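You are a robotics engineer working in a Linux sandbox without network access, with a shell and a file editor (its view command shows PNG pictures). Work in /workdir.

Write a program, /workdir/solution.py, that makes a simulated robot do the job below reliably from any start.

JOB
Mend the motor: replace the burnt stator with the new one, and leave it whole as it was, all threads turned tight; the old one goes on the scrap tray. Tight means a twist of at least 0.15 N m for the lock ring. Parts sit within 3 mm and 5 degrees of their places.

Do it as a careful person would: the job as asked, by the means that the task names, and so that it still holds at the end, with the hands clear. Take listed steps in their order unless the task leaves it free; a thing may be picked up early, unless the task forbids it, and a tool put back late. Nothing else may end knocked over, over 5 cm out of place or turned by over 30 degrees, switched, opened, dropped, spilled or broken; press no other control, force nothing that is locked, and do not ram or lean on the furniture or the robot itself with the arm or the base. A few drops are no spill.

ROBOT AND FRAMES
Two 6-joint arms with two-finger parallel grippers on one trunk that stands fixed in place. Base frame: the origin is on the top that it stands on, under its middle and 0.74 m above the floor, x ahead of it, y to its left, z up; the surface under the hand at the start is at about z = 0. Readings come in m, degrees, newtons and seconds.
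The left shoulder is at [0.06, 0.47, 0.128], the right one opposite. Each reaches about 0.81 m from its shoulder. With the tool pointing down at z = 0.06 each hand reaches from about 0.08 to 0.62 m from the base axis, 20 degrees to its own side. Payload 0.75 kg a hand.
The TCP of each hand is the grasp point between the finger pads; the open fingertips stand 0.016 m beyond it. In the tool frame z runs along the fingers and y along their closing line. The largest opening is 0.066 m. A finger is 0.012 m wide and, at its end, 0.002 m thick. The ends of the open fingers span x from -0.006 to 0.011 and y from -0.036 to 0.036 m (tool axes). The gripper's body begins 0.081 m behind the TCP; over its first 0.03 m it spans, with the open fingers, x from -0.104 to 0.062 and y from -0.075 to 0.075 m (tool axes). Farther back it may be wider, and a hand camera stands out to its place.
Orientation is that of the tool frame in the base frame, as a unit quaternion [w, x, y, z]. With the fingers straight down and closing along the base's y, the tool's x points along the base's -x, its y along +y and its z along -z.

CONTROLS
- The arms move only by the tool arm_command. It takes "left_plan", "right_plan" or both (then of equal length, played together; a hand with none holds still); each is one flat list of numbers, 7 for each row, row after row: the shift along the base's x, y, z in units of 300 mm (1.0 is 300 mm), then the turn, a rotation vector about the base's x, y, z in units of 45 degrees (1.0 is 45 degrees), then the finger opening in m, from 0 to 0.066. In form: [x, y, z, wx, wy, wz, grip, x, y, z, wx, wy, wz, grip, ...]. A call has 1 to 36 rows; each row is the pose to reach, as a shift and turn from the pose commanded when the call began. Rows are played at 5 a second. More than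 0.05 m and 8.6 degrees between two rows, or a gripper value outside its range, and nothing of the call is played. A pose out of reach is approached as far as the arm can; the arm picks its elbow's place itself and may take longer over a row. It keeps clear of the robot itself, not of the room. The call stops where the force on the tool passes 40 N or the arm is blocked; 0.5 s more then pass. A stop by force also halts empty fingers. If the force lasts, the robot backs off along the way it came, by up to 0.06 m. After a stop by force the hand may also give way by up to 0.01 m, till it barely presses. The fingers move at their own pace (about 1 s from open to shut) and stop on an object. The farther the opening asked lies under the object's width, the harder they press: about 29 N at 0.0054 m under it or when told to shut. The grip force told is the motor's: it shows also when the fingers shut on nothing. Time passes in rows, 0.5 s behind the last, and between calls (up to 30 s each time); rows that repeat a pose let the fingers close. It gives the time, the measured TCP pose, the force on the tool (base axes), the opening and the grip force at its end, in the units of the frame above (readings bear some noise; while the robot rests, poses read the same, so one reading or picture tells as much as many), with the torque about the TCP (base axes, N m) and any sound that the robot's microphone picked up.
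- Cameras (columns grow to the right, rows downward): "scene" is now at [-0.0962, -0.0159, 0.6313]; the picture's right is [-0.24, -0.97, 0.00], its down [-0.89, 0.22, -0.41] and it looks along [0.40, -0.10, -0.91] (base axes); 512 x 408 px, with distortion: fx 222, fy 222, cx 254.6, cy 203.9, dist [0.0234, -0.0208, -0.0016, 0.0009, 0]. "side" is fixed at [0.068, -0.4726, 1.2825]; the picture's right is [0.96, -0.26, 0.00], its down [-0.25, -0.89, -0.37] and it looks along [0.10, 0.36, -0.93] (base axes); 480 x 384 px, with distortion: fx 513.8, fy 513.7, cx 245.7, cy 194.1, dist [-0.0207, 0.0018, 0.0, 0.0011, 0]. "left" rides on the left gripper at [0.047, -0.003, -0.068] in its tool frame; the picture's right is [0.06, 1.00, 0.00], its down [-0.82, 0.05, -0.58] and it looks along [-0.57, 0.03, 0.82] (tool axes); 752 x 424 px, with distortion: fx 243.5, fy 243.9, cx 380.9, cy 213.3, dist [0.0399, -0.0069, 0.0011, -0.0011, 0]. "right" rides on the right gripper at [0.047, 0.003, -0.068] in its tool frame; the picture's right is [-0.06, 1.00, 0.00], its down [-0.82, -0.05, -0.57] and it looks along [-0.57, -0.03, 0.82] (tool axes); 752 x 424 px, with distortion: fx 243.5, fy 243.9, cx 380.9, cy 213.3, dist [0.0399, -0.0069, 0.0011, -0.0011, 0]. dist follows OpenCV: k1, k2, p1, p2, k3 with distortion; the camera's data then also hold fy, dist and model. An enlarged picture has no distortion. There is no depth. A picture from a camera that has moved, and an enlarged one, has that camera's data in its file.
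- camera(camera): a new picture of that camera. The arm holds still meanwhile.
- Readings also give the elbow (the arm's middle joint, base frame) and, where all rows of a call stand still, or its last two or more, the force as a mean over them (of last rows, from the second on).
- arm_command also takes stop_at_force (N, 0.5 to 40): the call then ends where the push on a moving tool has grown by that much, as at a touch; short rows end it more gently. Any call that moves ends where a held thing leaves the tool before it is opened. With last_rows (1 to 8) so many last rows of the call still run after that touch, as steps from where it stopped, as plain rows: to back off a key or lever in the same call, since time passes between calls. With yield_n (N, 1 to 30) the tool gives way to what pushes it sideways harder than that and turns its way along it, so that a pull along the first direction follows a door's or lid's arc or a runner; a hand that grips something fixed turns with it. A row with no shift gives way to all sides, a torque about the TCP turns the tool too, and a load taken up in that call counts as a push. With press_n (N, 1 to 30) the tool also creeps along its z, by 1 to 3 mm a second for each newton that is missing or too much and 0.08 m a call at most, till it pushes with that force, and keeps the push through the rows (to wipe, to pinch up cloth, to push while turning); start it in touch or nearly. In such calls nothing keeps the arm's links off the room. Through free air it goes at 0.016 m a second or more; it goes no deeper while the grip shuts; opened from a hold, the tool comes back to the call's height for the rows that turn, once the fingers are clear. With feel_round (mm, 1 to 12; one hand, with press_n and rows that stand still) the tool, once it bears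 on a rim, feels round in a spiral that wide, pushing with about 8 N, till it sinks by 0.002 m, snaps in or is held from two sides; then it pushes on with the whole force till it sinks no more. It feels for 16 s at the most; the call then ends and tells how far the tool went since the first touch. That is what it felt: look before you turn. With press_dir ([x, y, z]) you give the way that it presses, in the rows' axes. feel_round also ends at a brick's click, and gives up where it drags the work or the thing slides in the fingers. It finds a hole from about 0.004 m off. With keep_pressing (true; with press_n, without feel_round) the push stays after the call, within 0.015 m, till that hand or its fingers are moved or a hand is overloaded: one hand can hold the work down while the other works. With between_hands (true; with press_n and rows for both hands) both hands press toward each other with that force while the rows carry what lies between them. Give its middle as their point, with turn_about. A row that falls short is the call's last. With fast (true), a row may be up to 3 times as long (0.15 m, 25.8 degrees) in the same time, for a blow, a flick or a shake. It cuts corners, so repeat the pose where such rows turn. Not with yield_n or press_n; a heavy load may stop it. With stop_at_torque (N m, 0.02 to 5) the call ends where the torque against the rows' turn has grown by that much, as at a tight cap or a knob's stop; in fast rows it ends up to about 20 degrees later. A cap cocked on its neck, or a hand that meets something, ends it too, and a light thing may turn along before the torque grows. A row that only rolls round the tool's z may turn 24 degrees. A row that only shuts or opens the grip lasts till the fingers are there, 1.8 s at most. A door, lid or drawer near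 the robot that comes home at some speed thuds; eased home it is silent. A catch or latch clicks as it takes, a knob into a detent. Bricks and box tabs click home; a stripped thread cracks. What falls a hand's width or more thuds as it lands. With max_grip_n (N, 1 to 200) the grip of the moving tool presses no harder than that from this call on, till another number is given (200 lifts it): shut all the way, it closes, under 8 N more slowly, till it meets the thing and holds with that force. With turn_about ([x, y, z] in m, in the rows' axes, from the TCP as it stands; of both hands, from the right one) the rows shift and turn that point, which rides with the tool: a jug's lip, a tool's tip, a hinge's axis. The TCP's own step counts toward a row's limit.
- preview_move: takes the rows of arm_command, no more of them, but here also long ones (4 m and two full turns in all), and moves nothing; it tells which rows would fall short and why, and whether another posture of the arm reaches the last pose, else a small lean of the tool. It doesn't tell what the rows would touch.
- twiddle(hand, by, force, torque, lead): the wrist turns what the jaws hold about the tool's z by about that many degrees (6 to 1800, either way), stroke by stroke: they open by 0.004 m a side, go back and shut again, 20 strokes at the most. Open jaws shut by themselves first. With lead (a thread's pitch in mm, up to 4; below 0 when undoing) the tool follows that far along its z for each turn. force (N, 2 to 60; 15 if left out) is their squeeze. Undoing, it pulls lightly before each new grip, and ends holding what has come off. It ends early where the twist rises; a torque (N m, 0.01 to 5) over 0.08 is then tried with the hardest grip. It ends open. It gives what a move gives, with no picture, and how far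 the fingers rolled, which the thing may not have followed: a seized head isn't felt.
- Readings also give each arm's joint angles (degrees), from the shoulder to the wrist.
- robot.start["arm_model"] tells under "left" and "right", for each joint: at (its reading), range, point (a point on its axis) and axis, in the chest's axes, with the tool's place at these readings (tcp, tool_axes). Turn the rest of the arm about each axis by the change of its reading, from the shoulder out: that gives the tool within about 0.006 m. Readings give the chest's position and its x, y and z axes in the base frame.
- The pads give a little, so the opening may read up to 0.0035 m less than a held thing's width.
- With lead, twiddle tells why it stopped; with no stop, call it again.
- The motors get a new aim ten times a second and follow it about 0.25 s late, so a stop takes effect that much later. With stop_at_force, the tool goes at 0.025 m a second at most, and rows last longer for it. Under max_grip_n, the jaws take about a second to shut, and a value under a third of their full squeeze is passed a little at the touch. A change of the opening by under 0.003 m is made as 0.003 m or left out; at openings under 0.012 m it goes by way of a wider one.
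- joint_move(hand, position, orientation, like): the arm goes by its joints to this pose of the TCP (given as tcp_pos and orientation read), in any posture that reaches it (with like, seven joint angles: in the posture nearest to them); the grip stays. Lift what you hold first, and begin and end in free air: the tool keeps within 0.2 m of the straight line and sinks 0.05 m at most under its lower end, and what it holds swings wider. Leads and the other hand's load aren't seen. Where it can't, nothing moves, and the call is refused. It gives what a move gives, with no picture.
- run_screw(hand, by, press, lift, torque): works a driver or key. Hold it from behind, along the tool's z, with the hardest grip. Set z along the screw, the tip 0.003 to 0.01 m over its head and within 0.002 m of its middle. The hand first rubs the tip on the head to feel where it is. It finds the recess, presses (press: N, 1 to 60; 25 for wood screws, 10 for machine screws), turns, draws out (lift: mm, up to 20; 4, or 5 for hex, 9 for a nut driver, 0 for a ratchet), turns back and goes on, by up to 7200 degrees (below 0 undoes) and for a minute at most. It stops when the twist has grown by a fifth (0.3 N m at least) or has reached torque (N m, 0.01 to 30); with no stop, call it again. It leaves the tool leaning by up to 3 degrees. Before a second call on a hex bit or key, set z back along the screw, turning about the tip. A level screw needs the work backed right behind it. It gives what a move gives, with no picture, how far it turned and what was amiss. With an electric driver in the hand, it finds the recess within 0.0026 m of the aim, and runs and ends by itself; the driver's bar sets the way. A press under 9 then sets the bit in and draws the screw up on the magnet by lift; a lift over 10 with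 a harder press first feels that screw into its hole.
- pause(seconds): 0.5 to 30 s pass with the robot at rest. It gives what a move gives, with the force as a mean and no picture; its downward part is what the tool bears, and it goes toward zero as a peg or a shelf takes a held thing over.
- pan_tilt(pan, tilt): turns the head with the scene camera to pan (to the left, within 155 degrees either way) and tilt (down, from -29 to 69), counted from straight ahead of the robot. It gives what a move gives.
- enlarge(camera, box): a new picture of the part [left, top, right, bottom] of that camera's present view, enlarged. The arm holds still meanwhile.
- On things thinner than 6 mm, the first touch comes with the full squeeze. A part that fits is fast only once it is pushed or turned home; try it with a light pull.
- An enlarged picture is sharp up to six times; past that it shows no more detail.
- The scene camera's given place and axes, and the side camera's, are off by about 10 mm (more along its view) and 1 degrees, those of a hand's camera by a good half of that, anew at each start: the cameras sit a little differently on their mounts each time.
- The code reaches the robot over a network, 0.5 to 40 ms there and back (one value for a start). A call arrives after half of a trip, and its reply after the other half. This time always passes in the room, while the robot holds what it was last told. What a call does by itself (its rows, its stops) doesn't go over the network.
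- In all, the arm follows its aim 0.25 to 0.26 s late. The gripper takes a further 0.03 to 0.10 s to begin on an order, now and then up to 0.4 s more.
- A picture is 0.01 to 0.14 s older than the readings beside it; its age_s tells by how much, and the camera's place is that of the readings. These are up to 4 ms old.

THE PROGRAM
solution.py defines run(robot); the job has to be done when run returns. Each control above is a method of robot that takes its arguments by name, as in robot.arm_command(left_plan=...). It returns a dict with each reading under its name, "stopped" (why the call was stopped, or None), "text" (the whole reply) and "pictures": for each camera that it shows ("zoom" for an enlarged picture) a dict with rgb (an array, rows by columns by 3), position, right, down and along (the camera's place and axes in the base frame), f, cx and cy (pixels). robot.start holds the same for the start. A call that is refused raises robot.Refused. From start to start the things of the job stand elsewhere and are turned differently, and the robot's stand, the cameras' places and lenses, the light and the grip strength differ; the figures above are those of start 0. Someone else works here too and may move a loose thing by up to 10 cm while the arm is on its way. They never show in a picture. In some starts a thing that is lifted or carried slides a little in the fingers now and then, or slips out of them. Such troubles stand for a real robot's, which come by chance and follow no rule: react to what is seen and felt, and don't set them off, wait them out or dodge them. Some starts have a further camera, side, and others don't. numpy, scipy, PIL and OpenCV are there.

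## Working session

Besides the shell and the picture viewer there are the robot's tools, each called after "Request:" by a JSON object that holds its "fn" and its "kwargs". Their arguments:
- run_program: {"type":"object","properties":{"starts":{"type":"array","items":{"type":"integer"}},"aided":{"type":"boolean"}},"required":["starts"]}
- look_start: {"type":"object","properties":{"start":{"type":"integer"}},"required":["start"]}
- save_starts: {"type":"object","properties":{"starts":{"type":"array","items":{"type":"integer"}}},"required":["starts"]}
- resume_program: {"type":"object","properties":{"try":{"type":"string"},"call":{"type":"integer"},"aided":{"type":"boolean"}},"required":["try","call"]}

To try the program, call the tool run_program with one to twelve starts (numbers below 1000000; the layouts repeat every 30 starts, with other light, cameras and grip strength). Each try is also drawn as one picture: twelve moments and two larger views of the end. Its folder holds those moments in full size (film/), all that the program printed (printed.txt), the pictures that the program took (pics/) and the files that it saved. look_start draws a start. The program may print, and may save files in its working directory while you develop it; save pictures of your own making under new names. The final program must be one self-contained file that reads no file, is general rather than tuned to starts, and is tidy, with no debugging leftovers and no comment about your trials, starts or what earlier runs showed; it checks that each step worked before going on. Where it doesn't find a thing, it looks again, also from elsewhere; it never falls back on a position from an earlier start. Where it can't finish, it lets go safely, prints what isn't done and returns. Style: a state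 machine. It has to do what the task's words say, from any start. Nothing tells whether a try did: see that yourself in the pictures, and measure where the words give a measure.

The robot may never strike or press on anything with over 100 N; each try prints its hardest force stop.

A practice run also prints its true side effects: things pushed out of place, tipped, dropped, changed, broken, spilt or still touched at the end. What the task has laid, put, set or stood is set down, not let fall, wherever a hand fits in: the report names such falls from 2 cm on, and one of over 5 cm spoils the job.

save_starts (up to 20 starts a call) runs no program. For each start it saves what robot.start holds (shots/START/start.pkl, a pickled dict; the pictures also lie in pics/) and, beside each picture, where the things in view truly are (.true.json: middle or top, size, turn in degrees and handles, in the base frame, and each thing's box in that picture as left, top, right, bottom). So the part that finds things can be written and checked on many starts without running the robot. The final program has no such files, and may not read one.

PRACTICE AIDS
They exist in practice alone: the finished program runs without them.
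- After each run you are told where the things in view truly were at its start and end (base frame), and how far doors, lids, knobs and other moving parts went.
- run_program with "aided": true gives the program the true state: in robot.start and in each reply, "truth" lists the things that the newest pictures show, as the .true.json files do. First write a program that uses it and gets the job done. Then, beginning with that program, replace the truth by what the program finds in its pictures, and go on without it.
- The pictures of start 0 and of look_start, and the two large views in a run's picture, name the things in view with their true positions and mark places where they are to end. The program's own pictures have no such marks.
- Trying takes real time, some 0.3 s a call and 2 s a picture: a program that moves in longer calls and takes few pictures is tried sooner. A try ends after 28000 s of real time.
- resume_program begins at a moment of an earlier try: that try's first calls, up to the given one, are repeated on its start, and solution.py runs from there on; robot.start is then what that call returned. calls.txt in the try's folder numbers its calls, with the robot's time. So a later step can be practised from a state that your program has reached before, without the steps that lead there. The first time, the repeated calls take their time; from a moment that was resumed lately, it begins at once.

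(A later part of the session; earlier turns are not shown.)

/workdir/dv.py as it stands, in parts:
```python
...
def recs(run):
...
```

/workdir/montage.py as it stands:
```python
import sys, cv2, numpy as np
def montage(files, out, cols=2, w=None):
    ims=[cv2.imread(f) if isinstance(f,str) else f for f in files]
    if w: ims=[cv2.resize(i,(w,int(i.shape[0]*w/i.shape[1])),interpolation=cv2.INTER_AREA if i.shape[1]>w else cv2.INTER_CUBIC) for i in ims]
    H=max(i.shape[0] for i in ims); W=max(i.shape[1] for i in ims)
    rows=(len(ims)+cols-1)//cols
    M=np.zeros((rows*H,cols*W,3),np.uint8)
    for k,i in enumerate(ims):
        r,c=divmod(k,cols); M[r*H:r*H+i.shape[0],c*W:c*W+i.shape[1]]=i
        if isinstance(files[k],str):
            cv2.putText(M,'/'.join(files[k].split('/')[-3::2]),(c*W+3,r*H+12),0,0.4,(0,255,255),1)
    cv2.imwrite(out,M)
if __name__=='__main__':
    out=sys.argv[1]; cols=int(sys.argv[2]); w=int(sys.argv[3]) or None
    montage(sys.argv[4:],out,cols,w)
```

```bash
cd /workdir; echo 6001; sed -n '/== SCRAP_STATOR/,$p' runs/070_start6001/log.txt | cut -c1-200 | head -34; echo; echo 6011; sed -n '/== RING_ON/,$p' runs/070_start6011/log.txt | cut -c1-330 | head -36
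```

```text
6001
== SCRAP_STATOR call 210 t=319.4 real 451s cpu 44s
  [213] fly: miss [-2.8 -2.7  7.6] r tip=[257.3 -13.1 109.6] roll=0 lean=[2.2 2.4] F=[-3.4 -8.3 -2. ] w=0.0659
  [214] stand: 0.93/2 corr [ 0.2 -1.6  0.4] [ 0.4  0.7 -0. ] thrust stand [254.5 -15.8  -0. ] yaw -38.6
  [218] stand: 0.91/2 corr [-0.1 -0.1 -0.3] [-0.   0.1  0. ] thrust stand [254.5 -15.8  -0. ] yaw -38.6
  [222] grip: 105 tilt 0 w 0.0305 hold [ 0.6  0.1 -0.9] r tip=[254.9 -15.3  66.3] roll=-0 lean=[-0.3 -0. ] F=[-0.4 -2.5  1.1] w=0.0289 part=[254.5 -15.8  62.2] lean 0.0 yaw -38.6
      [224] stopped in row 3 (right hand): the held thing left the tool; the commanded pose is now the measured one None
Trying to put the burnt stator on the scrap tray: the right arm was stopped: stopped in row 3 (right hand): the held thing left the tool; the commanded pose is now the measured one.
== RECOVER call 224 t=342.4 real 475s cpu 49s
  [230] fly: miss [-0.   0.4 -1.2] r tip=[254.6 -16.2 118.4] roll=0 lean=[-0.1 -0. ] F=[ 3.7 10.5  0.8] w=0.0659
  [232] stand: 0.70/2 corr [ 0.3 -0.3 -0.1] [ 0.2 -0.1 -0.1] thrust stand [254.5 -15.8  -0. ] yaw -38.6
  [234] fly: miss [-1.  -3.7 -1.5] r tip=[239.6 -47.7 201.5] roll=0 lean=[ 0.2 -0.2] F=[3.6 9.7 2.7] w=0.0659
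  [239] search: right False 0.48/360 shown 0.81 burnt stator [254.4 -14.6   0. ] yaw -38.5 moved [0. 0. 0.]
  [241] fly: miss [ 1.5 -1.2 -5.7] r tip=[ 368.4 -468.9  255.7] roll=-1 lean=[-0.3 -0.7] F=[5.4 1.2 2.6] w=0.0659
  [247] search: scene False 0.29/24 shown 1.00 burnt stator [254.4 -14.6   0. ] yaw -38.5 moved [0. 0. 0.]
  [253] search: scene False 0.23/24 shown 1.00 burnt stator [254.4 -14.6   0. ] yaw -38.5 moved [0. 0. 0.]
  [259] search: scene False 0.23/24 shown 1.00 burnt stator [254.4 -14.6   0. ] yaw -38.5 moved [0. 0. 0.]
  [261] fly: miss [-2.8  0.4  4.2] l tip=[312.9  34.2 195.8] roll=-0 lean=[ 0.  -9.8] F=[ 0.3 -0.4 -2.8] w=0.0316
  [266] search: left False 0.31/360 shown 1.00 burnt stator [254.4 -14.6   0. ] yaw -38.5 moved [0. 0. 0.]
  [267] fly: miss [  3.5   0.9 -10.4] l tip=[163.9 116.9 210.4] roll=-7 lean=[ -0.5 -11. ] F=[ 2.  -6.   2.8] w=0.0316
  [272] search: left False 0.45/360 shown 1.00 burnt stator [254.4 -14.6   0. ] yaw -38.5 moved [0. 0. 0.]
  [273] fly: miss [ 0.4 -2.7 -0.1] l tip=[369.5 472.6 250.1] roll=-1 lean=[0.4 0.2] F=[ 6.  -0.8  2.1] w=0.0316
  [275] fly: miss [-0.  -0.1 -0.4] r tip=[ 301.7 -228.2  200.4] roll=0 lean=[-0.2 -0.1] F=[0.9 0.1 2.8] w=0.0659
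  [280] search: right False 0.46/360 shown 1.00 burnt stator [254.4 -14.6   0. ] yaw -38.5 moved [0. 0. 0.]
  [281] fly: miss [ 0.3 -0.5 -1. ] r tip=[ 162.4 -161.6  201. ] roll=0 lean=[-0.  -0.1] F=[1.9 5.1 1.8] w=0.0659
  [286] search: right False 0.57/360 shown 0.79 burnt stator [254.4 -14.6   0. ] yaw -38.5 moved [0. 0. 0.]
  [288] fly: miss [ 1.  -1.5  0.5] r tip=[ 368.9 -468.6  249.5] roll=-0 lean=[0.  0.5] F=[4.5 1.5 0.7] w=0.0659
  [290] fly: miss [ 0.4  0.3 -0.9] l tip=[301.3 228.  200.9] roll=0 lean=[ 0.3 -0.1] F=[ 0.  -1.5  2.5] w=0.0316
  [295] search: left False 0.37/360 shown 0.84 burnt stator [254.4 -14.6   0. ] yaw -38.5 moved [0. 0. 0.]
  [296] fly: miss [ 1.6 -3.  -0.8] l tip=[148.4 203.  200.8] roll=-0 lean=[-0.4  0.3] F=[ 2.6 -3.9  0.2] w=0.0316
  [301] search: left False 0.51/360 shown 1.00 burnt stator [254.4 -14.6   0. ] yaw -38.5 moved [0. 0. 0.]
  [303] fly: miss [-0.8  1.4  2.4] l tip=[370.7 468.5 247.6] roll=0 lean=[ 0.3 -0. ] F=[-5.2 -1.  -4.6] w=0.0316
  [305] fly: miss [0.6 0.  0.9] r tip=[ 329.4 -420.   199.1] roll=-0 lean=[-0.2  0.3] F=[ 1.3 -1.1  2.2] w=0.0659
  [310] search: right False 0.45/360 shown 1.00 burnt stator [254.4 -14.6   0. ] yaw -38.5 moved [0. 0. 0.]
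  [312] fly: miss [-0.8  0.1  1.5] r tip=[ 370.7 -470.2  248.5] roll=0 lean=[0.2 0.2] F=[-4.6  0.9 -3.9] w=0.0659

6011
== RING_ON call 273 t=384.6 real 527s cpu 42s
  [277] fly: miss [ 1.1 -0.2  0. ] l tip=[177.  237.9  53.1] roll=14 lean=[0.  0.2] F=[-0.2  0.3  2.8] w=0.0658
  [279] search: left True 0.81/6 shown 1.00 lock ring [179.  239.6   1.5] yaw -79.4 moved [0.9 1.9 0.8]
  [283] locate: True 0.99/1 shown 1.00 lock ring [178.8 240.1   0.5] yaw -79.4 moved [-0.2  0.5 -1. ]
  [285] grip: 30 tilt 0 w 0.024 hold [-0.5 -0.3 -0.5] l tip=[178.7 240.6   2.5] roll=13 lean=[-0.  0.] F=[0.6 1.  3.9] w=0.0225 part=[178.8 240.1   0.5] lean 0.0 yaw -79.4
  [288] fly: miss [-0.5 -0.7  4.6] l tip=[295.6   3.5 104.6] roll=43 lean=[0.6 0.4] F=[  5.8 -11.7   0.5] w=0.0225 part=[295.9   3.1 102.6] lean 0.7 yaw -49.7
  [290] hold: 0.92 [-0.   0.1 -0.2] [-0.4 -0.2  0. ] l tip=[295.6   3.5 104.6] roll=43 lean=[0.6 0.4] F=[  5.8 -11.7   0.5] w=0.0225 part=[295.8   3.6 103. ] lean 1.8 yaw -49.7
  [290] stand: 0.93/6 corr [-0.9 -0.3 -0.4] [-0.4  0.2 -0. ] thrust stand [295.5   2.4  -0. ] yaw -49.9
  [294] hold: 0.83 [ 0.1 -0.  -0.3] [ 0.3  0.  -0. ] l tip=[295.9   2.3  99.2] roll=43 lean=[-1.  -0.6] F=[  4.9 -11.    1.5] w=0.0225 part=[296.1   2.3  97.7] lean 0.5 yaw -49.7
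  [294] stand: 0.93/6 corr [-0.1 -0.1  0.5] [-0.  -0.1  0. ] thrust stand [295.5   2.4  -0. ] yaw -49.9
  [299] hold: 0.87 [ 0.   0.  -0.2] [ 0.1 -0.   0. ] l tip=[295.4   2.2  95.4] roll=43 lean=[-0.6 -0.8] F=[ 0.9 -1.5  2.1] w=0.0225 part=[295.6   2.2  93.8] lean 0.4 yaw -50.1
  [299] stand: 0.93/6 corr [-0.   0.  -0.3] [ 0.   0.1 -0. ] thrust stand [295.5   2.4  -0. ] yaw -49.9
  [304] enter: True (-1.0,0.7,2.7)1 (-1.3,0.9,0.3)0 (0.0,-0.6,-1.2)2 (-0.1,-0.4,-3.3)2 (-0.3,-0.2,-5.5)1
  [310] feel: True 80.0:5 79.9:8 79.9:6 79.9:6 79.9:8 79.8:10
  [313] release: l tip=[295.5   2.7  83.5] roll=44 lean=[-0.1 -1.3] F=[-1.1  3.3 -3.3] w=0.0225 part=[295.8   2.6  81.9] lean 0.8 yaw -49.9
  [315] stand: 0.93/2 corr [ 0.1  0.  -0.2] [ 0.1 -0.1 -0. ] thrust stand [295.5   2.4  -0. ] yaw -49.9
  [315] locate: True 0.88/1 shown 1.00 lock ring [295.5   2.4  79.8] yaw -49.9 moved [ 0.   0.  -2.2]
== TIGHTEN call 315 t=426.1 real 580s cpu 45s
  [318] fly: miss [-0.2 -0.9 -2.6] l tip=[295.7   3.3 134.9] roll=73 lean=[ 0.7 -1.1] F=[-3.4  7.2 -3.7] w=0.0655
  [319] stand: 0.94/2 corr [-0.4 -0.3  0.3] [-0.2 -0.1  0.1] thrust stand [295.5   2.4  -0. ] yaw -49.9 <true -1 bel -1>
  [328] stand: 0.86/2 corr [ 0.9 -1.3 -0.1] [ 0.  -0.3 -0.1] thrust stand [295.5   2.4  -0. ] yaw -49.9 <true -1 bel -1>
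  [328] locate: True 0.93/1 shown 1.00 lock ring [295.5   2.4  80.4] yaw -49.9 <true -1 bel -1> moved [0.  0.  0.7]
  [333] grip: 137 tilt 0 w 0.024 hold [-0.7 -0.1  1.5] l tip=[295.3   1.6  84.4] roll=150 lean=[-0.1  0.2] F=[ 1.9 -5.5  0.2] w=0.0221 part=[295.5   2.4  80.4] lean 0.0 yaw -49.9
-10:0.07/0.2 -20:0.04/0.5 -30:0.07/1.1 -40:0.05/2.9 -50:0.10/3.5 -60:0.08/3.2 -70:0.09/3.3 -80:0.08/3.1 -90:0.08/2.8 -100:0.08/2.7 -110:0.02/1.9 -120:0.09/1.2 -130:0.05/1.2 -140:0.11/0.9 -150:0.09/1.3 -160:0.06/1.6 -170:0.09/1.9 -180:0.09/3.0 -190:0.05/3.4 -200:0.09/3.9   [355] release: l tip=[299.5   1.4  91.2] roll=-49 lean=[-
  [359] locate: False 0.42/7 shown 1.00 lock ring [299.1   0.9  87.2] yaw 110.2 <true -1 bel -1> moved [0. 0. 0.]
Trying to turn the lock ring tight: the lock ring isn't seen where it was expected.
== RECOVER call 359 t=474.0 real 634s cpu 46s
  [366] fly: miss [ 2.1 -1.5  0.7] l tip=[293.4   3.9 129. ] roll=0 lean=[-1.1 -5.6] F=[ 2.4 -6.2 -0.1] w=0.066
  [368] stand: 0.89/2 corr [-0.2  1.8 -0.4] [0.2 0.2 0.1] thrust stand [295.5   2.4  -0. ] yaw -49.9 <true -1 bel -1>
  [368] locate: False 0.38/7 shown 1.00 lock ring [295.5   2.4  77.2] yaw 110.2 <true -1 bel -1> moved [0. 0. 0.]
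  [370] fly: miss [-3.   1.6 -3.9] l tip=[283.9  34.9 203.9] roll=-0 lean=[ -0.  -10.2] F=[  3.7 -10.1   2.1] w=0.066
  [375] search: left False 0.32/360 shown 1.00 lock ring [299.1   0.9  87.2] yaw 110.2 <true -1 bel -1> moved [0. 0. 0.]
  [376] fly: miss [ 1.9 -2.  -9.5] l tip=[367.8 472.1 259.5] roll=-1 lean=[ 0.3 -0.8] F=[ 5.8 -0.7  3.1] w=0.066
  [382] search: scene True 0.52/24 shown 1.00 lock ring [354.4   7.   -0.1] yaw 110.5 <true -1 bel -1> moved [ 55.3   6.2 -87.3]
  [384] fly: miss [-2.4 -1.1  1.3] l tip=[335.3  41.9 198.7] roll=-0 lean=[-0.  -9.8] F=[-1.2  0.7 -3. ] w=0.066
  [389] search: left False 0.47/360 shown 1.00 lock ring [354.4   7.   -0.1] yaw 110.5 <true -1 bel -1> moved [0. 0. 0.]
```

```bash
cd /workdir && python3 - <<'EOF'
from dv import *
ims=[]
for run,calls in (('runs/070_start6001',(218,232)),('runs/070_start6011',(315,328,359,368))):
    for l in recs(run):
        if l['call'] in calls and (not ims or ims[-1][0]!=(run,l['call'])):
            im=cv2.resize(cv2.imread(l['files'][-1]),(500,282)); cv2.putText(im,f"{run[-4:]} {l['call']}",(5,15),0,.5,(0,0,255)); ims.append(((run,l['call']),im))
cv2.imwrite('v/a.png',np.vstack([np.hstack([i for _,i in ims[k:k+3]]) for k in (0,3)]))
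EOF
grep -o "\[355\] release.*" runs/070_start6011/log.txt | cut -c1-200; awk '$1>=331 && $1<=359' runs/070_start6011/calls.txt | wc -l; sed -n '/call 359/,$p' runs/070_start6011/log.txt | grep -v "search\|fly" | cut -c1-170 | sed -n 4,22p; sed -n '/\[312\]/,$p' runs/070_start6001/log.txt | grep -v "False\|fly" | cut -c1-200 | head -12
```

```text
[355] release: l tip=[299.5   1.4  91.2] roll=-49 lean=[-1.5  3.3] F=[  5.1 -12.3   4.6] w=0.0221 part=[299.1   1.   87.2] lean 3.3 yaw 110.2
29
== TIGHTEN call 454 t=639.2 real 847s cpu 120s
  [462] locate: False 0.14/7 shown 0.50 lock ring [ 277.5 -323.4   10. ] yaw -51.1 <true -1 bel -1> moved [0. 0. 0.]
Trying to turn the lock ring tight: the lock ring isn't seen where it was expected.
== RECOVER call 465 t=664.5 real 874s cpu 125s
== TIGHTEN call 477 t=688.3 real 897s cpu 129s
  [485] locate: False 0.33/7 shown 0.62 lock ring [ 226.7 -260.1   -2.3] yaw -50.9 <true -1 bel -1> moved [0. 0. 0.]
Trying to turn the lock ring tight: the lock ring isn't seen where it was expected.
== RECOVER call 488 t=709.2 real 921s cpu 133s
== TIGHTEN call 499 t=733.1 real 942s cpu 135s
      [504] left hand out of reach, approached as far as the arm can: row 6 (row 6: the arm would meet the robot's body; short by 0.014 m and 0.0 degrees) None
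Trying to turn the lock ring tight: the left arm was stopped: the pose is out of its reach.
== RECOVER call 504 t=747.6 real 952s cpu 135s
== TIGHTEN call 508 t=752.3 real 955s cpu 135s
  [513] locate: False 0.00/7 shown 0.00 lock ring [ 225.4 -257.5   -0.9] yaw -51.0 <true -1 bel -1> moved [0. 0. 0.]
Trying to turn the lock ring tight: the lock ring isn't seen where it was expected.
== RECOVER call 516 t=759.8 real 973s cpu 140s
== TIGHTEN call 527 t=786.8 real 994s cpu 141s
  [535] locate: False 0.32/7 shown 0.62 lock ring [ 225.6 -257.7   -0.7] yaw -51.0 <true -1 bel -1> moved [0. 0. 0.]
      [540] left hand out of reach, approached as far as the arm can: row 11 (row 11: the arm would meet the robot's body; short by 0.0 m and 3.0 degrees) None
  [325] search: right True 0.46/360 shown 0.71 burnt stator [267.2  19.5   7.1] yaw -38.1 moved [12.8 34.1  7.1]
== SCRAP_STATOR call 325 t=500.7 real 744s cpu 142s
Trying to put the burnt stator on the scrap tray: the burnt stator isn't seen where it was expected.
== RECOVER call 331 t=518.5 real 763s cpu 151s
  [343] stand: 0.75/2 corr [0.1 0.9 0.1] [-0.2 -0.1  0. ] thrust stand [254.5 -15.8  -0. ] yaw -38.6
  [478] search: left True 0.81/90 shown 0.52 burnt stator [-39.9   2.5   8.9] yaw -0.0 moved [-307.1  -17.     1.9]
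== SCRAP_STATOR call 478 t=761.1 real 1117s cpu 283s
      [483] right hand out of reach, approached as far as the arm can: row 14 (row 14: the arm would meet the robot's body; short by 0.006 m and 0.0 degrees) None
Trying to put the burnt stator on the scrap tray: the right arm was stopped: the pose is out of its reach.
== RECOVER call 483 t=782.9 real 1131s cpu 288s
== SCRAP_STATOR call 487 t=787.6 real 1133s cpu 288s
      [489] right hand out of reach, approached as far as the arm can: row 6 (row 6: the arm would meet the robot's body; short by 0.007 m and 1.0 degrees) None
```

View /workdir/v/a.png

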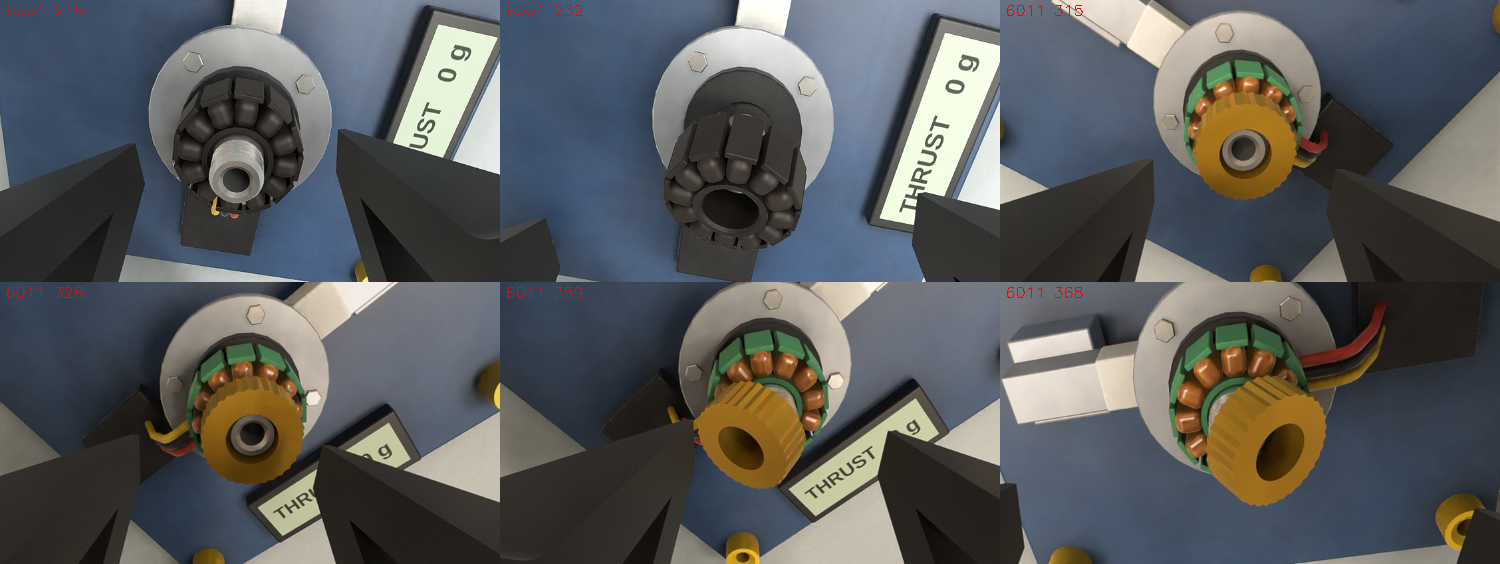

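```bash
cd /workdir && ls && wc -l src/* && cat src/j_job.py
```

```text
__pycache__
build.sh
dev.sh
devhelp.py
dv.py
e.py
e1.py
ed.py
geo19.pkl
harness.py
keep.pkl
lib0.py
montage.py
o1.txt
o2.txt
old
pics
play010.pkl
runs
shots
solution.py
src
start0
t_bench.py
t_e.py
t_fing.py
t_geo.py
t_geo2.py
t_geo3.py
t_geo4.py
t_hold.py
t_keep.py
t_kin.py
t_leaf.py
t_maps.py
t_mc.py
t_room.py
t_scene.py
t_servo.py
t_servo2.py
t_servo3.py
t_sweep.py
t_top.py
t_x.py
v
x_body.py
x_graft.py
x_push.py
x_reach.py
x_slip.py
x_tip.py
x_trace.py
   83 src/a_geom.py
   92 src/b_view.py
  221 src/c_fit.py
   44 src/d_fingers.py
   50 src/e_kin.py
  260 src/f_arm.py
  370 src/g_things.py
  235 src/h_room.py
  172 src/i_sight.py
  509 src/j_job.py
 2036 total


# ---------------------------------------------------------------- what the hands can do

HOVER = 0.05
WHOLE_TABLE = np.array([0.3, 0.0, 0.0]), (0.36, 0.6)


class Worker:
    def __init__(self, robot):
        self.robot, self.head = robot, Head(robot)
        self.arms = self.left, self.right = Arm(robot, "left"), Arm(robot, "right")
        self.room = Room([arm.chain.shoulder for arm in self.arms])
        self.sight, self.busy = Sight(self.room), set(self.arms)

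    def travel(self, arm, goal):
        """Goes straight up, over whatever is in the way, and straight down to a goal. The other arm makes room."""
        for other in self.busy - {arm}:
            self.rest(other)
        self.busy.add(arm)
        self.fly(arm, goal)

    def fly(self, arm, goal):
        way = self.room.way(arm, arm.pose(), goal, arm.held, arm.hold)[1]
        for leg in ([arm.pose(), way[0]], way, [way[-1], goal]):
            if np.abs(leg[-1] - leg[0]).max() > 0.002:
                arm.follow([pose for a, b in zip(leg, leg[1:]) for pose in arm.line(a, b, 0.025)])

    def rest(self, arm):
        """Takes a hand to straight ahead of its shoulder, where it is out of the way and hides nothing."""
        if arm in self.busy:
            place = arm.chain.shoulder * (1, 1, 0) + (0.31, 0, max(0.25, arm.tip()[2] * (not arm.anchored)))
            level = turn(EZ, -yaw_of(arm.pose())) @ frame(arm.pose()[:3, :3]) if arm.held else DOWN
            self.fly(arm, shift(*place) @ level @ shift(*-TIP))
            self.busy.remove(arm)

    def nearer_arm(self, place):
        return min(self.arms, key=lambda arm: np.linalg.norm(place - arm.chain.shoulder))

    def view_pose(self, arm, place, height, aback=0.0):
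        """A pose from which the hand's camera sees a place, as near over it as the arm reaches with ease."""
        way = heading(place - arm.chain.shoulder)
        poses = [hand_pose(place * (1, 1, 0) + height * EZ + ahead * EX - back * toward(way), way, tilt)
                 for ahead in (0, 0.04, 0.08, 0.12)
                 for back in aback + np.array([0, 0.04, 0.08, 0.12, 0.16, -0.04, -0.08]) for tilt in (0, 10, 20)]
        return max(poses, key=lambda pose: min(arm.reach(pose), 0.02))

    def overview(self, pan=0):
        for arm in self.arms:
            self.rest(arm)
        self.robot.pan_tilt(pan=pan, tilt=58)
        return self.head.look()

    def find(self, thing):
        """Searches for a thing: where it last was, with the head, then all over the table with the hands' cameras."""
        if thing.pose is not None and self.back_on_stand(thing):
            return
        last = WHOLE_TABLE[0] if thing.pose is None else thing.place * (1, 1, 0)
        for least in (thing.sure, GOOD):
            if any(self.scan(thing, place, least) for place in self.likely_places(thing, last)):
                return
        raise Trouble(f"the {thing.name} isn't seen anywhere")

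    def likely_places(self, thing, last):
        yield last
        for pan in (0, 20, -20):
            if self.sight.search(self.head, self.overview(pan), thing, *WHOLE_TABLE):
                yield thing.place
        places = [np.array([x, y, 0.0]) for y in (0.0, 0.2, 0.42, -0.2, -0.42) for x in (0.15, 0.33) if x > abs(y) / 2]
        yield from sorted(places, key=lambda place: np.linalg.norm(place - last))

    def scan(self, thing, place, least):
        """Looks for a thing on the table round a place, with the nearer hand's camera. Tells whether it is there."""
        arm = self.nearer_arm(place)
        if self.room.stand.pose is not None and thing is not self.room.stand:
            self.anchor(arm)
        self.travel(arm, self.view_pose(arm, place, 0.2, 0.04))
        return bool(self.sight.search(arm, arm.look(), thing, place * (1, 1, 0), (0.2, 0.2), least=least))

    def back_on_stand(self, part):
        """Looks whether a part that was lost over the stand has fallen onto it."""
        room, arm = self.room, self.nearer_arm(part.place)
        if part not in room.parts or np.hypot(*(part.place - room.stand.place)[:2]) > 0.15:
            return False
        seat = shift(*room.seat(part)[:3, 3]) @ turn(EZ, part.yaw)
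        self.anchor(arm)
        self.travel(arm, self.view_pose(arm, room.stand.place, part.seat + part.grip + HOVER))
        views = self.sight.stand(arm, apply(seat, part.detail))
        lost, part.pose = part.pose, seat
        if not self.sight.seated(arm, part, views, part.proof):
            part.pose = lost
        return part.pose is not lost

    def calibrate(self, arm):
        """Measures how a hand's camera sits, turning the hand till the fingers stand out against the table."""
        self.rest(arm)
        self.busy.add(arm)
        fits, place = [], arm.tip()
        for yaw in (60, 100, 20):
            arm.move(hand_pose(place, -np.sign(place[1]) * yaw))
            fits.append(self.sight.fingers(arm))
            if fits[-1].share() > 0.9:
                break
        fit = max(fits, key=Fit.share)
        if fit.share() < 0.7:
            raise Trouble(f"the {arm.name} camera doesn't make out its fingers")
        arm.tool_in_camera = fit.pose

    def anchor(self, arm):
        """Calibrates an arm on the stand before its first work."""
        if not arm.anchored:
            self.travel(arm, self.view_pose(arm, self.room.stand.place, 0.21, 0.04))
            self.sight.stand(arm)

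    def examine(self, arm, part):
        """Measures where a part is from close by. Tells whether it was seen."""
        if not self.room.on_stand(part):
            return self.sight.locate(arm, part)
        return self.sight.seated(arm, part, self.sight.stand(arm, apply(part.pose, part.detail)))

    def holder(self, part):
        return next((arm for arm in self.arms if arm.held is part), None)

    def take(self, part, then=None):
        """Grips a part where it is now, and pulls it clear if that is on the stand. Gives the arm that has it."""
        for _ in range(4):
            arm = self.holder(part)
            sure = not arm or self.sight.hold(arm)
            if not arm:
                arm = self.room.best_arm(self.arms, part, then)
                self.grip(arm, part, self.approach(arm, part, then))
            if self.room.on_stand(part):
                arm.move(raised(arm.pose(), part.entry + 0.008 - part.place[2]), 0.004)
            slant = lean(DOWN @ arm.hold)
            if slant < SLANT and sure:
                return arm
            (self.put_by if slant < 45 else self.lay_clear if arm.span > part.width else self.stand_up)(arm)
        raise Trouble(f"the {part.name} can't be taken squarely")

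    def approach(self, arm, part, then=None):
        """Brings the open hand over a part, following it if it has been moved. Gives the grasp to take it by."""
        self.anchor(arm)
        arm.set_grip(OPEN)
        for _ in range(4):
            grasp = self.room.best_grasp(arm, part, then)[1]
            planned = grasp.tool(part.pose)
            self.travel(arm, planned @ shift(0, 0, -HOVER))
            if self.room.on_stand(part):
                self.sight.note_turn(arm, self.sight.stand(arm), part)
            elif not (lean(part.pose) > 5 and self.sight.locate(arm, part)
                      or self.sight.search(arm, arm.look(), part, part.place, (0.13, 0.13), 2)):
                part.missed.append(planned)
                raise Lost(part)
            change = difference(grasp.tool(part.pose), planned)
            if np.linalg.norm(change[:3]) < 0.02 and np.linalg.norm(change[3:]) < np.radians(16):
                return grasp
        raise Trouble(f"the {part.name} doesn't stay in one place")

    def grip(self, arm, part, grasp):
        """From over a part: looks once more, brings the fingers round it and shuts them."""
        arm.span = grasp.width
        arm.set_grip(arm.span + SPARE)
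        arm.move(raised(grasp.tool(part.pose), part.top - part.grip + 0.008), 0.015)
        yaw, loose = part.yaw, not self.room.on_stand(part)
        part.missed += [grasp.tool(part.pose)] * loose
        if not self.examine(arm, part) and loose:
            raise Lost(part)
        all_round = part.repeat <= 30 and not part.lies
        target = grasp.tool(part.pose @ turn(EZ, (yaw - part.yaw) * all_round))
        arm.move(target, 0.008)
        arm.settle(target, height=0.0015, tries=9)
        if np.linalg.norm(arm.miss(target)[:3]) > 0.004:
            raise Trouble(f"the fingers don't get round the {part.name}")
        arm.set_grip(0.0)
        if not arm.holds():
            raise Lost(part, f"isn't between the fingers, which shut to {arm.opening / MM:.0f} mm")
        arm.held, arm.hold, part.missed = part, inv(arm.pose()) @ part.pose, []

    def release(self, arm, height):
        """Opens the fingers a little and draws the hand up."""
        part, arm.held = arm.held, None
        part.pose = raised(upright(part.pose @ shift(0, 0, part.grip)), -part.grip)
        arm.set_grip(arm.span + SPARE)
        arm.move(raised(arm.pose(), height), 0.008)

    def lower(self, arm):
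        """Lowers the held part till something bears it, and lets go."""
        part = arm.held
        if not arm.feel(-1, 3.0, part.place[2] + 0.025):
            raise Trouble(f"nothing bears the {part.name} where it was to stand")
        arm.relax()
        self.release(arm, part.top - part.grip + 0.015)

    def set_down(self, arm, pose):
        """From over a pose: sets the held part down there and checks that it stands."""
        part = arm.held
        self.sight.hold(arm)
        arm.move(raised(pose, 0.012) @ inv(arm.hold), 0.01)
        self.lower(arm)
        if not self.sight.locate(arm, part):
            raise Lost(part)

    def free_place(self, arm, hold, stance=np.eye(4)):
        pose = self.room.parking(arm, arm.held, hold, stance)[1]
        if pose is None:
            raise Trouble(f"there is no room on the table for the {arm.held.name}")
        return pose

    def put_by(self, arm):
        pose = self.free_place(arm, arm.hold)
        self.room.shunned.append(pose[:3, 3])
        self.travel(arm, raised(pose, MARGIN) @ inv(arm.hold))
        self.set_down(arm, pose)
        self.room.shunned.pop()

    def stand_up(self, arm):
        """Sets a part that was taken lying down with a leaning hand, so that it tips onto its underside."""
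        hold = arm.held.hold(90, -90 * np.sign(arm.hold[0, 2]))
        self.leave(arm, self.free_place(arm, hold), hold)

    def lay_clear(self, arm):
        """Lays the rotor, taken lying by its bell, where there is room to take it by its nut."""
        stance = shift(0, 0, 0.029) @ turn(EX, arm.held.repose)
        self.leave(arm, self.free_place(arm, arm.hold, stance), arm.hold)

    def leave(self, arm, pose, hold):
        part = arm.held
        self.travel(arm, raised(pose, MARGIN) @ inv(hold))
        self.lower(arm)
        part.pose = pose

    def put_on_tray(self, arm):
        tray = self.room.scrap
        for _ in range(4):
            place = tray.place
            self.travel(arm, self.view_pose(arm, place, 0.13, 0.03))
            if not self.sight.search(arm, arm.look(), tray, place, (0.13, 0.13), 2):
                raise Lost(tray)
            if np.linalg.norm(tray.place - place) < 0.025:
                pose = self.room.best_drop(arm, arm.held, arm.hold)[1]
                self.travel(arm, raised(pose, HOVER + 0.01) @ inv(arm.hold))
                return self.set_down(arm, pose)
        raise Trouble("the scrap tray doesn't stay in one place")

    def mount(self, arm):
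        """Puts the held part on the stand, pushes it as far as it goes and lets go."""
        part, stand = arm.held, self.room.stand
        seat = inv(stand.pose) @ self.room.best_seat(arm, part, arm.hold)[1]

        def at(height):
            return raised(stand.pose @ seat, height - part.seat) @ inv(arm.hold)

        def look():
            detail = np.concatenate([apply(pose, part.detail) for pose in (part.pose, stand.pose @ seat)])
            self.sight.stand(arm, detail)

        for _ in range(3):
            self.travel(arm, at(part.seat + part.lift))
            look()
            if np.hypot(*(part.place - stand.place)[:2]) < 0.015:
                break
        arm.move(at(part.seat + part.lift))
        for _ in range(4):
            arm.move(at(part.entry + 0.01), 0.01)
            look()
            arm.settle(at(part.entry + 0.007), arm.hold[:3, 3], within=0.001, height=0.003, tries=3)
            look()
            if self.enter(arm, at(part.entry)):
                break
            arm.move(raised(arm.pose(), 0.008), 0.004)
        else:
            raise Trouble(f"the {part.name} doesn't find its way onto the stand")
        arm.feel(-1, part.push, part.entry - part.seat + 0.05)
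        arm.relax()
        if not arm.snapped and np.hypot(*(arm.tip() - stand.place)[:2]) > 0.008:
            raise Trouble(f"the {part.name} has slipped off the stand's axis")
        self.release(arm, part.top - part.grip + 0.012)
        self.room.centre(part)
        if part.snaps and not arm.snapped:
            raise Trouble(f"the {part.name} wasn't heard to snap home")

    def enter(self, arm, target):
        """Lowers the held part past the stand's entry, steering it all the way. Tells whether it went in."""
        part, blocked = arm.held, 0
        for _ in range(24):
            miss = arm.miss(target, arm.hold[:3, 3])
            if miss[2] > 0.004:
                return True
            height, drop = part.place[2], blocked % 2 == 0 and np.hypot(*miss[:2]) < 0.0008 + 0.3 * max(-miss[2], 0)
            arm.steer(target, arm.hold[:3, 3], 0.002 * drop)
            blocked = blocked + 1 if height - part.place[2] < 0.0005 and (drop or blocked % 2) else 0
            if blocked > 8:
                break
        return False

    def check_seat(self, arm, part, height):
        """Looks whether a part sits on the stand, no higher than it should."""
        if not (self.room.on_stand(part) and self.examine(arm, part)):
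            raise Lost(part)
        if part.place[2] > height + 0.0013:
            raise Trouble(f"the {part.name} sits {(part.place[2] - height) / MM:.1f} mm too high")

    def grip_ring(self, arm, roll):
        """Takes a fresh grip on the ring on the stand, with the wrist rolled for a stroke."""
        ring = self.room.ring
        self.grip(arm, ring, ring.grasp(heading(ring.place - arm.chain.shoulder) + roll - ring.yaw))

    def twist(self, arm, start, angles, lean_on):
        """Turns the hand from its pose at the grip about the thread, following the pitch and leaning along it."""
        axis = shift(*self.room.stand.place)
        way = arm.solve([axis @ turn(EZ, angle) @ inv(axis) @ raised(start, Ring.pitch * angle / 360 + lean_on)
                         for angle in angles])
        arm.play(way, onward=True)
        return np.hypot(*(arm.held.place - self.room.stand.place)[:2])

    def unscrew(self, arm):
        """Turns the ring, stroke by stroke, till a light pull lifts it off."""
        ring = self.room.ring
        self.approach(arm, ring)
        for _ in range(8):
            self.grip_ring(arm, -150)
            start, last = arm.pose(), ring.place[2] > ring.thread_start - 0.001
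            for angles in np.split(np.arange(7.5, 301, 7.5), 4):
                if self.twist(arm, start, angles, 0.001) > 0.004:
                    break
            if last:
                arm.feel(1, 5.0, 0.008)
            if ring.place[2] > ring.thread_start + 0.003:
                return
            self.release(arm, 0.008)
        raise Trouble("the lock ring doesn't come off its thread")

    def screw_tight(self, arm):
        """Runs the ring down and goes on till the twist, less the wrist's own friction, is well above tight."""
        ring = self.room.ring
        self.approach(arm, ring)
        start, readings = arm.pose(), []
        for step in range(1, 6):
            arm.play(arm.solve([start @ turn(EZ, 3 * step)]) * 2, onward=step > 1)
            readings.append(arm.torque[2])
        friction, twists = np.mean(readings[1:]), [0.0, 0.0]
        for _ in range(9):
            self.grip_ring(arm, 150)
            start, angle, slow = arm.pose(), 0, 0
            while angle < 300 and slow < 16 and sorted(twists)[-2] < 0.24:
                step = 3 if slow else 10
                off = self.twist(arm, start, [-angle - step / 2, -angle - step], -0.0015)
                angle += step
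                twists.append(arm.torque[2] - friction)
                slow = slow + 1 if max(twists[-7 if slow else -1:]) > 0.13 else 0
                if off > 0.0035:
                    break
            self.release(arm, 0.008)
            if sorted(twists)[-2] >= 0.24 or sum(twist > 0.19 for twist in twists) >= 8:
                return
        raise Trouble(f"the lock ring took a twist of only {sorted(twists)[-2]:.2f} N m")


# ---------------------------------------------------------------- the job, as a state machine

class State(enum.Enum):
    SURVEY = "find the things"
    GUARD_OFF = "take the guard off"
    ROTOR_OFF = "pull the rotor off"
    RING_OFF = "unscrew the lock ring"
    SCRAP_STATOR = "put the burnt stator on the scrap tray"
    FIT_STATOR = "fit the new stator"
    RING_ON = "put the lock ring on"
    TIGHTEN = "turn the lock ring tight"
    ROTOR_ON = "push the rotor on"
    GUARD_ON = "push the guard on"
    WITHDRAW = "take the hands away"
    RECOVER = "get back to a safe pose"
    LET_GO = "let go"
    END = "end"


STEPS = list(State)[:list(State).index(State.RECOVER)]
FOLLOWING = {**dict(zip(STEPS, STEPS[1:])), State.WITHDRAW: State.END, State.LET_GO: State.END}
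ATTEMPTS = 8


class Job(Worker):
    """Each state has the method of its name, which starts from wherever things are and checks its own result."""

    def __init__(self, robot):
        super().__init__(robot)
        self.state = self.step = State.SURVEY
        self.trouble, self.attempts = None, 0

    def advance(self):
        """Carries out the present state and goes over to the next."""
        try:
            getattr(self, self.state.name.lower())()
        except (Trouble, ValueError, self.robot.Refused) as trouble:
            print(f"Trying to {self.state.value}: {trouble}.")
            self.trouble, self.attempts = trouble, self.attempts + 1
            self.state = State.RECOVER if self.attempts < ATTEMPTS else self.abandon()
        else:
            if self.state is self.step:
                self.step, self.attempts = FOLLOWING[self.step], 0
            self.state = self.step

    def abandon(self):
        """Gives up the present step and those after it. Gives the state to go on in."""
        if self.step is State.LET_GO:
            return State.END
        print("Not done: " + "; ".join(step.value for step in STEPS[STEPS.index(self.step):]) + ".")
        self.step, self.attempts = State.LET_GO, 0
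        return State.RECOVER

    def survey(self):
        room, head = self.room, self.head
        for arm in self.arms:
            self.calibrate(arm)
        view = self.overview()
        fit = self.sight.search(head, view, room.stand, *WHOLE_TABLE)
        if fit:
            head.error = inv(head.told) @ room.stand.pose @ inv(fit.pose)
        else:
            self.find(room.stand)
            view = self.overview()
        for part in (room.guard, room.rotor, room.ring, room.old):
            part.pose = room.seat(part)
        self.sight.note_turn(head, [view], room.rotor)
        room.rotor.home_yaw = room.rotor.yaw - room.stand.yaw
        for thing in (room.scrap, room.new):
            if not self.sight.search(head, view, thing, *WHOLE_TABLE):
                self.find(thing)
                view = self.overview()
            room.leaflet.pose = find_leaflet(view, head.camera(), room.obstacles(room.leaflet, robot=False))
        room.spares.pose = shift(*room.new.place * (1, 1, 0))
        room.table = table_outline(view, head.camera(), room.obstacles(room.leaflet, robot=False))

    def guard_off(self):
        self.put_by(self.take(self.room.guard))

    def rotor_off(self):
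        self.put_by(self.take(self.room.rotor))

    def ring_off(self):
        ring = self.room.ring
        if self.room.on_stand(ring) and not self.holder(ring):
            self.unscrew(self.nearer_arm(ring.place))
        self.put_by(self.take(ring))

    def scrap_stator(self):
        self.put_on_tray(self.take(self.room.old, self.room.best_drop))

    def refit(self, part, height):
        arm = self.take(part, self.room.best_seat)
        self.mount(arm)
        self.check_seat(arm, part, height)

    def fit_stator(self):
        self.refit(self.room.new, NewStator.seat)

    def ring_on(self):
        self.refit(self.room.ring, Ring.thread_start)

    def tighten(self):
        arm = self.nearer_arm(self.room.stand.place)
        self.screw_tight(arm)
        self.check_seat(arm, self.room.ring, Ring.seat)

    def rotor_on(self):
        self.refit(self.room.rotor, Rotor.seat)

    def guard_on(self):
        self.refit(self.room.guard, Guard.seat)

    def withdraw(self):
        for arm in self.arms:
            self.rest(arm)

    def recover(self):
        """Frees the hands from what they may be caught on, and finds again what was lost."""
        lost = [self.trouble.thing] if isinstance(self.trouble, Lost) else []
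        for arm in self.busy:
            arm.read(self.robot.pause(seconds=1.0))
            part = arm.held
            if part and not arm.holds():
                arm.held, part.pose = None, upright(raised(part.pose, -part.place[2]))
                lost.append(part)
            if arm.held and self.room.on_stand(part):
                arm.relax()
                self.release(arm, 0.03)
            else:
                if not arm.held:
                    arm.set_grip(min(OPEN, max(arm.opening + 0.012, 0.035)))
                arm.move(raised(arm.pose(), 0.03 * (arm.tip()[2] < 0.2)), 0.01)
                if not arm.held:
                    arm.set_grip(OPEN)
        if self.step is not State.LET_GO:
            for thing in lost:
                self.find(thing)

    def let_go(self):
        """Sets down what the hands hold: at a free place or, if that keeps failing, right where it is."""
        for arm in self.arms:
            if arm.held:
                (self.put_by if self.attempts < ATTEMPTS / 2 else self.lower)(arm)
        self.withdraw()


def run(robot):
    job = Job(robot)
    while job.state is not State.END:
        job.advance()
```

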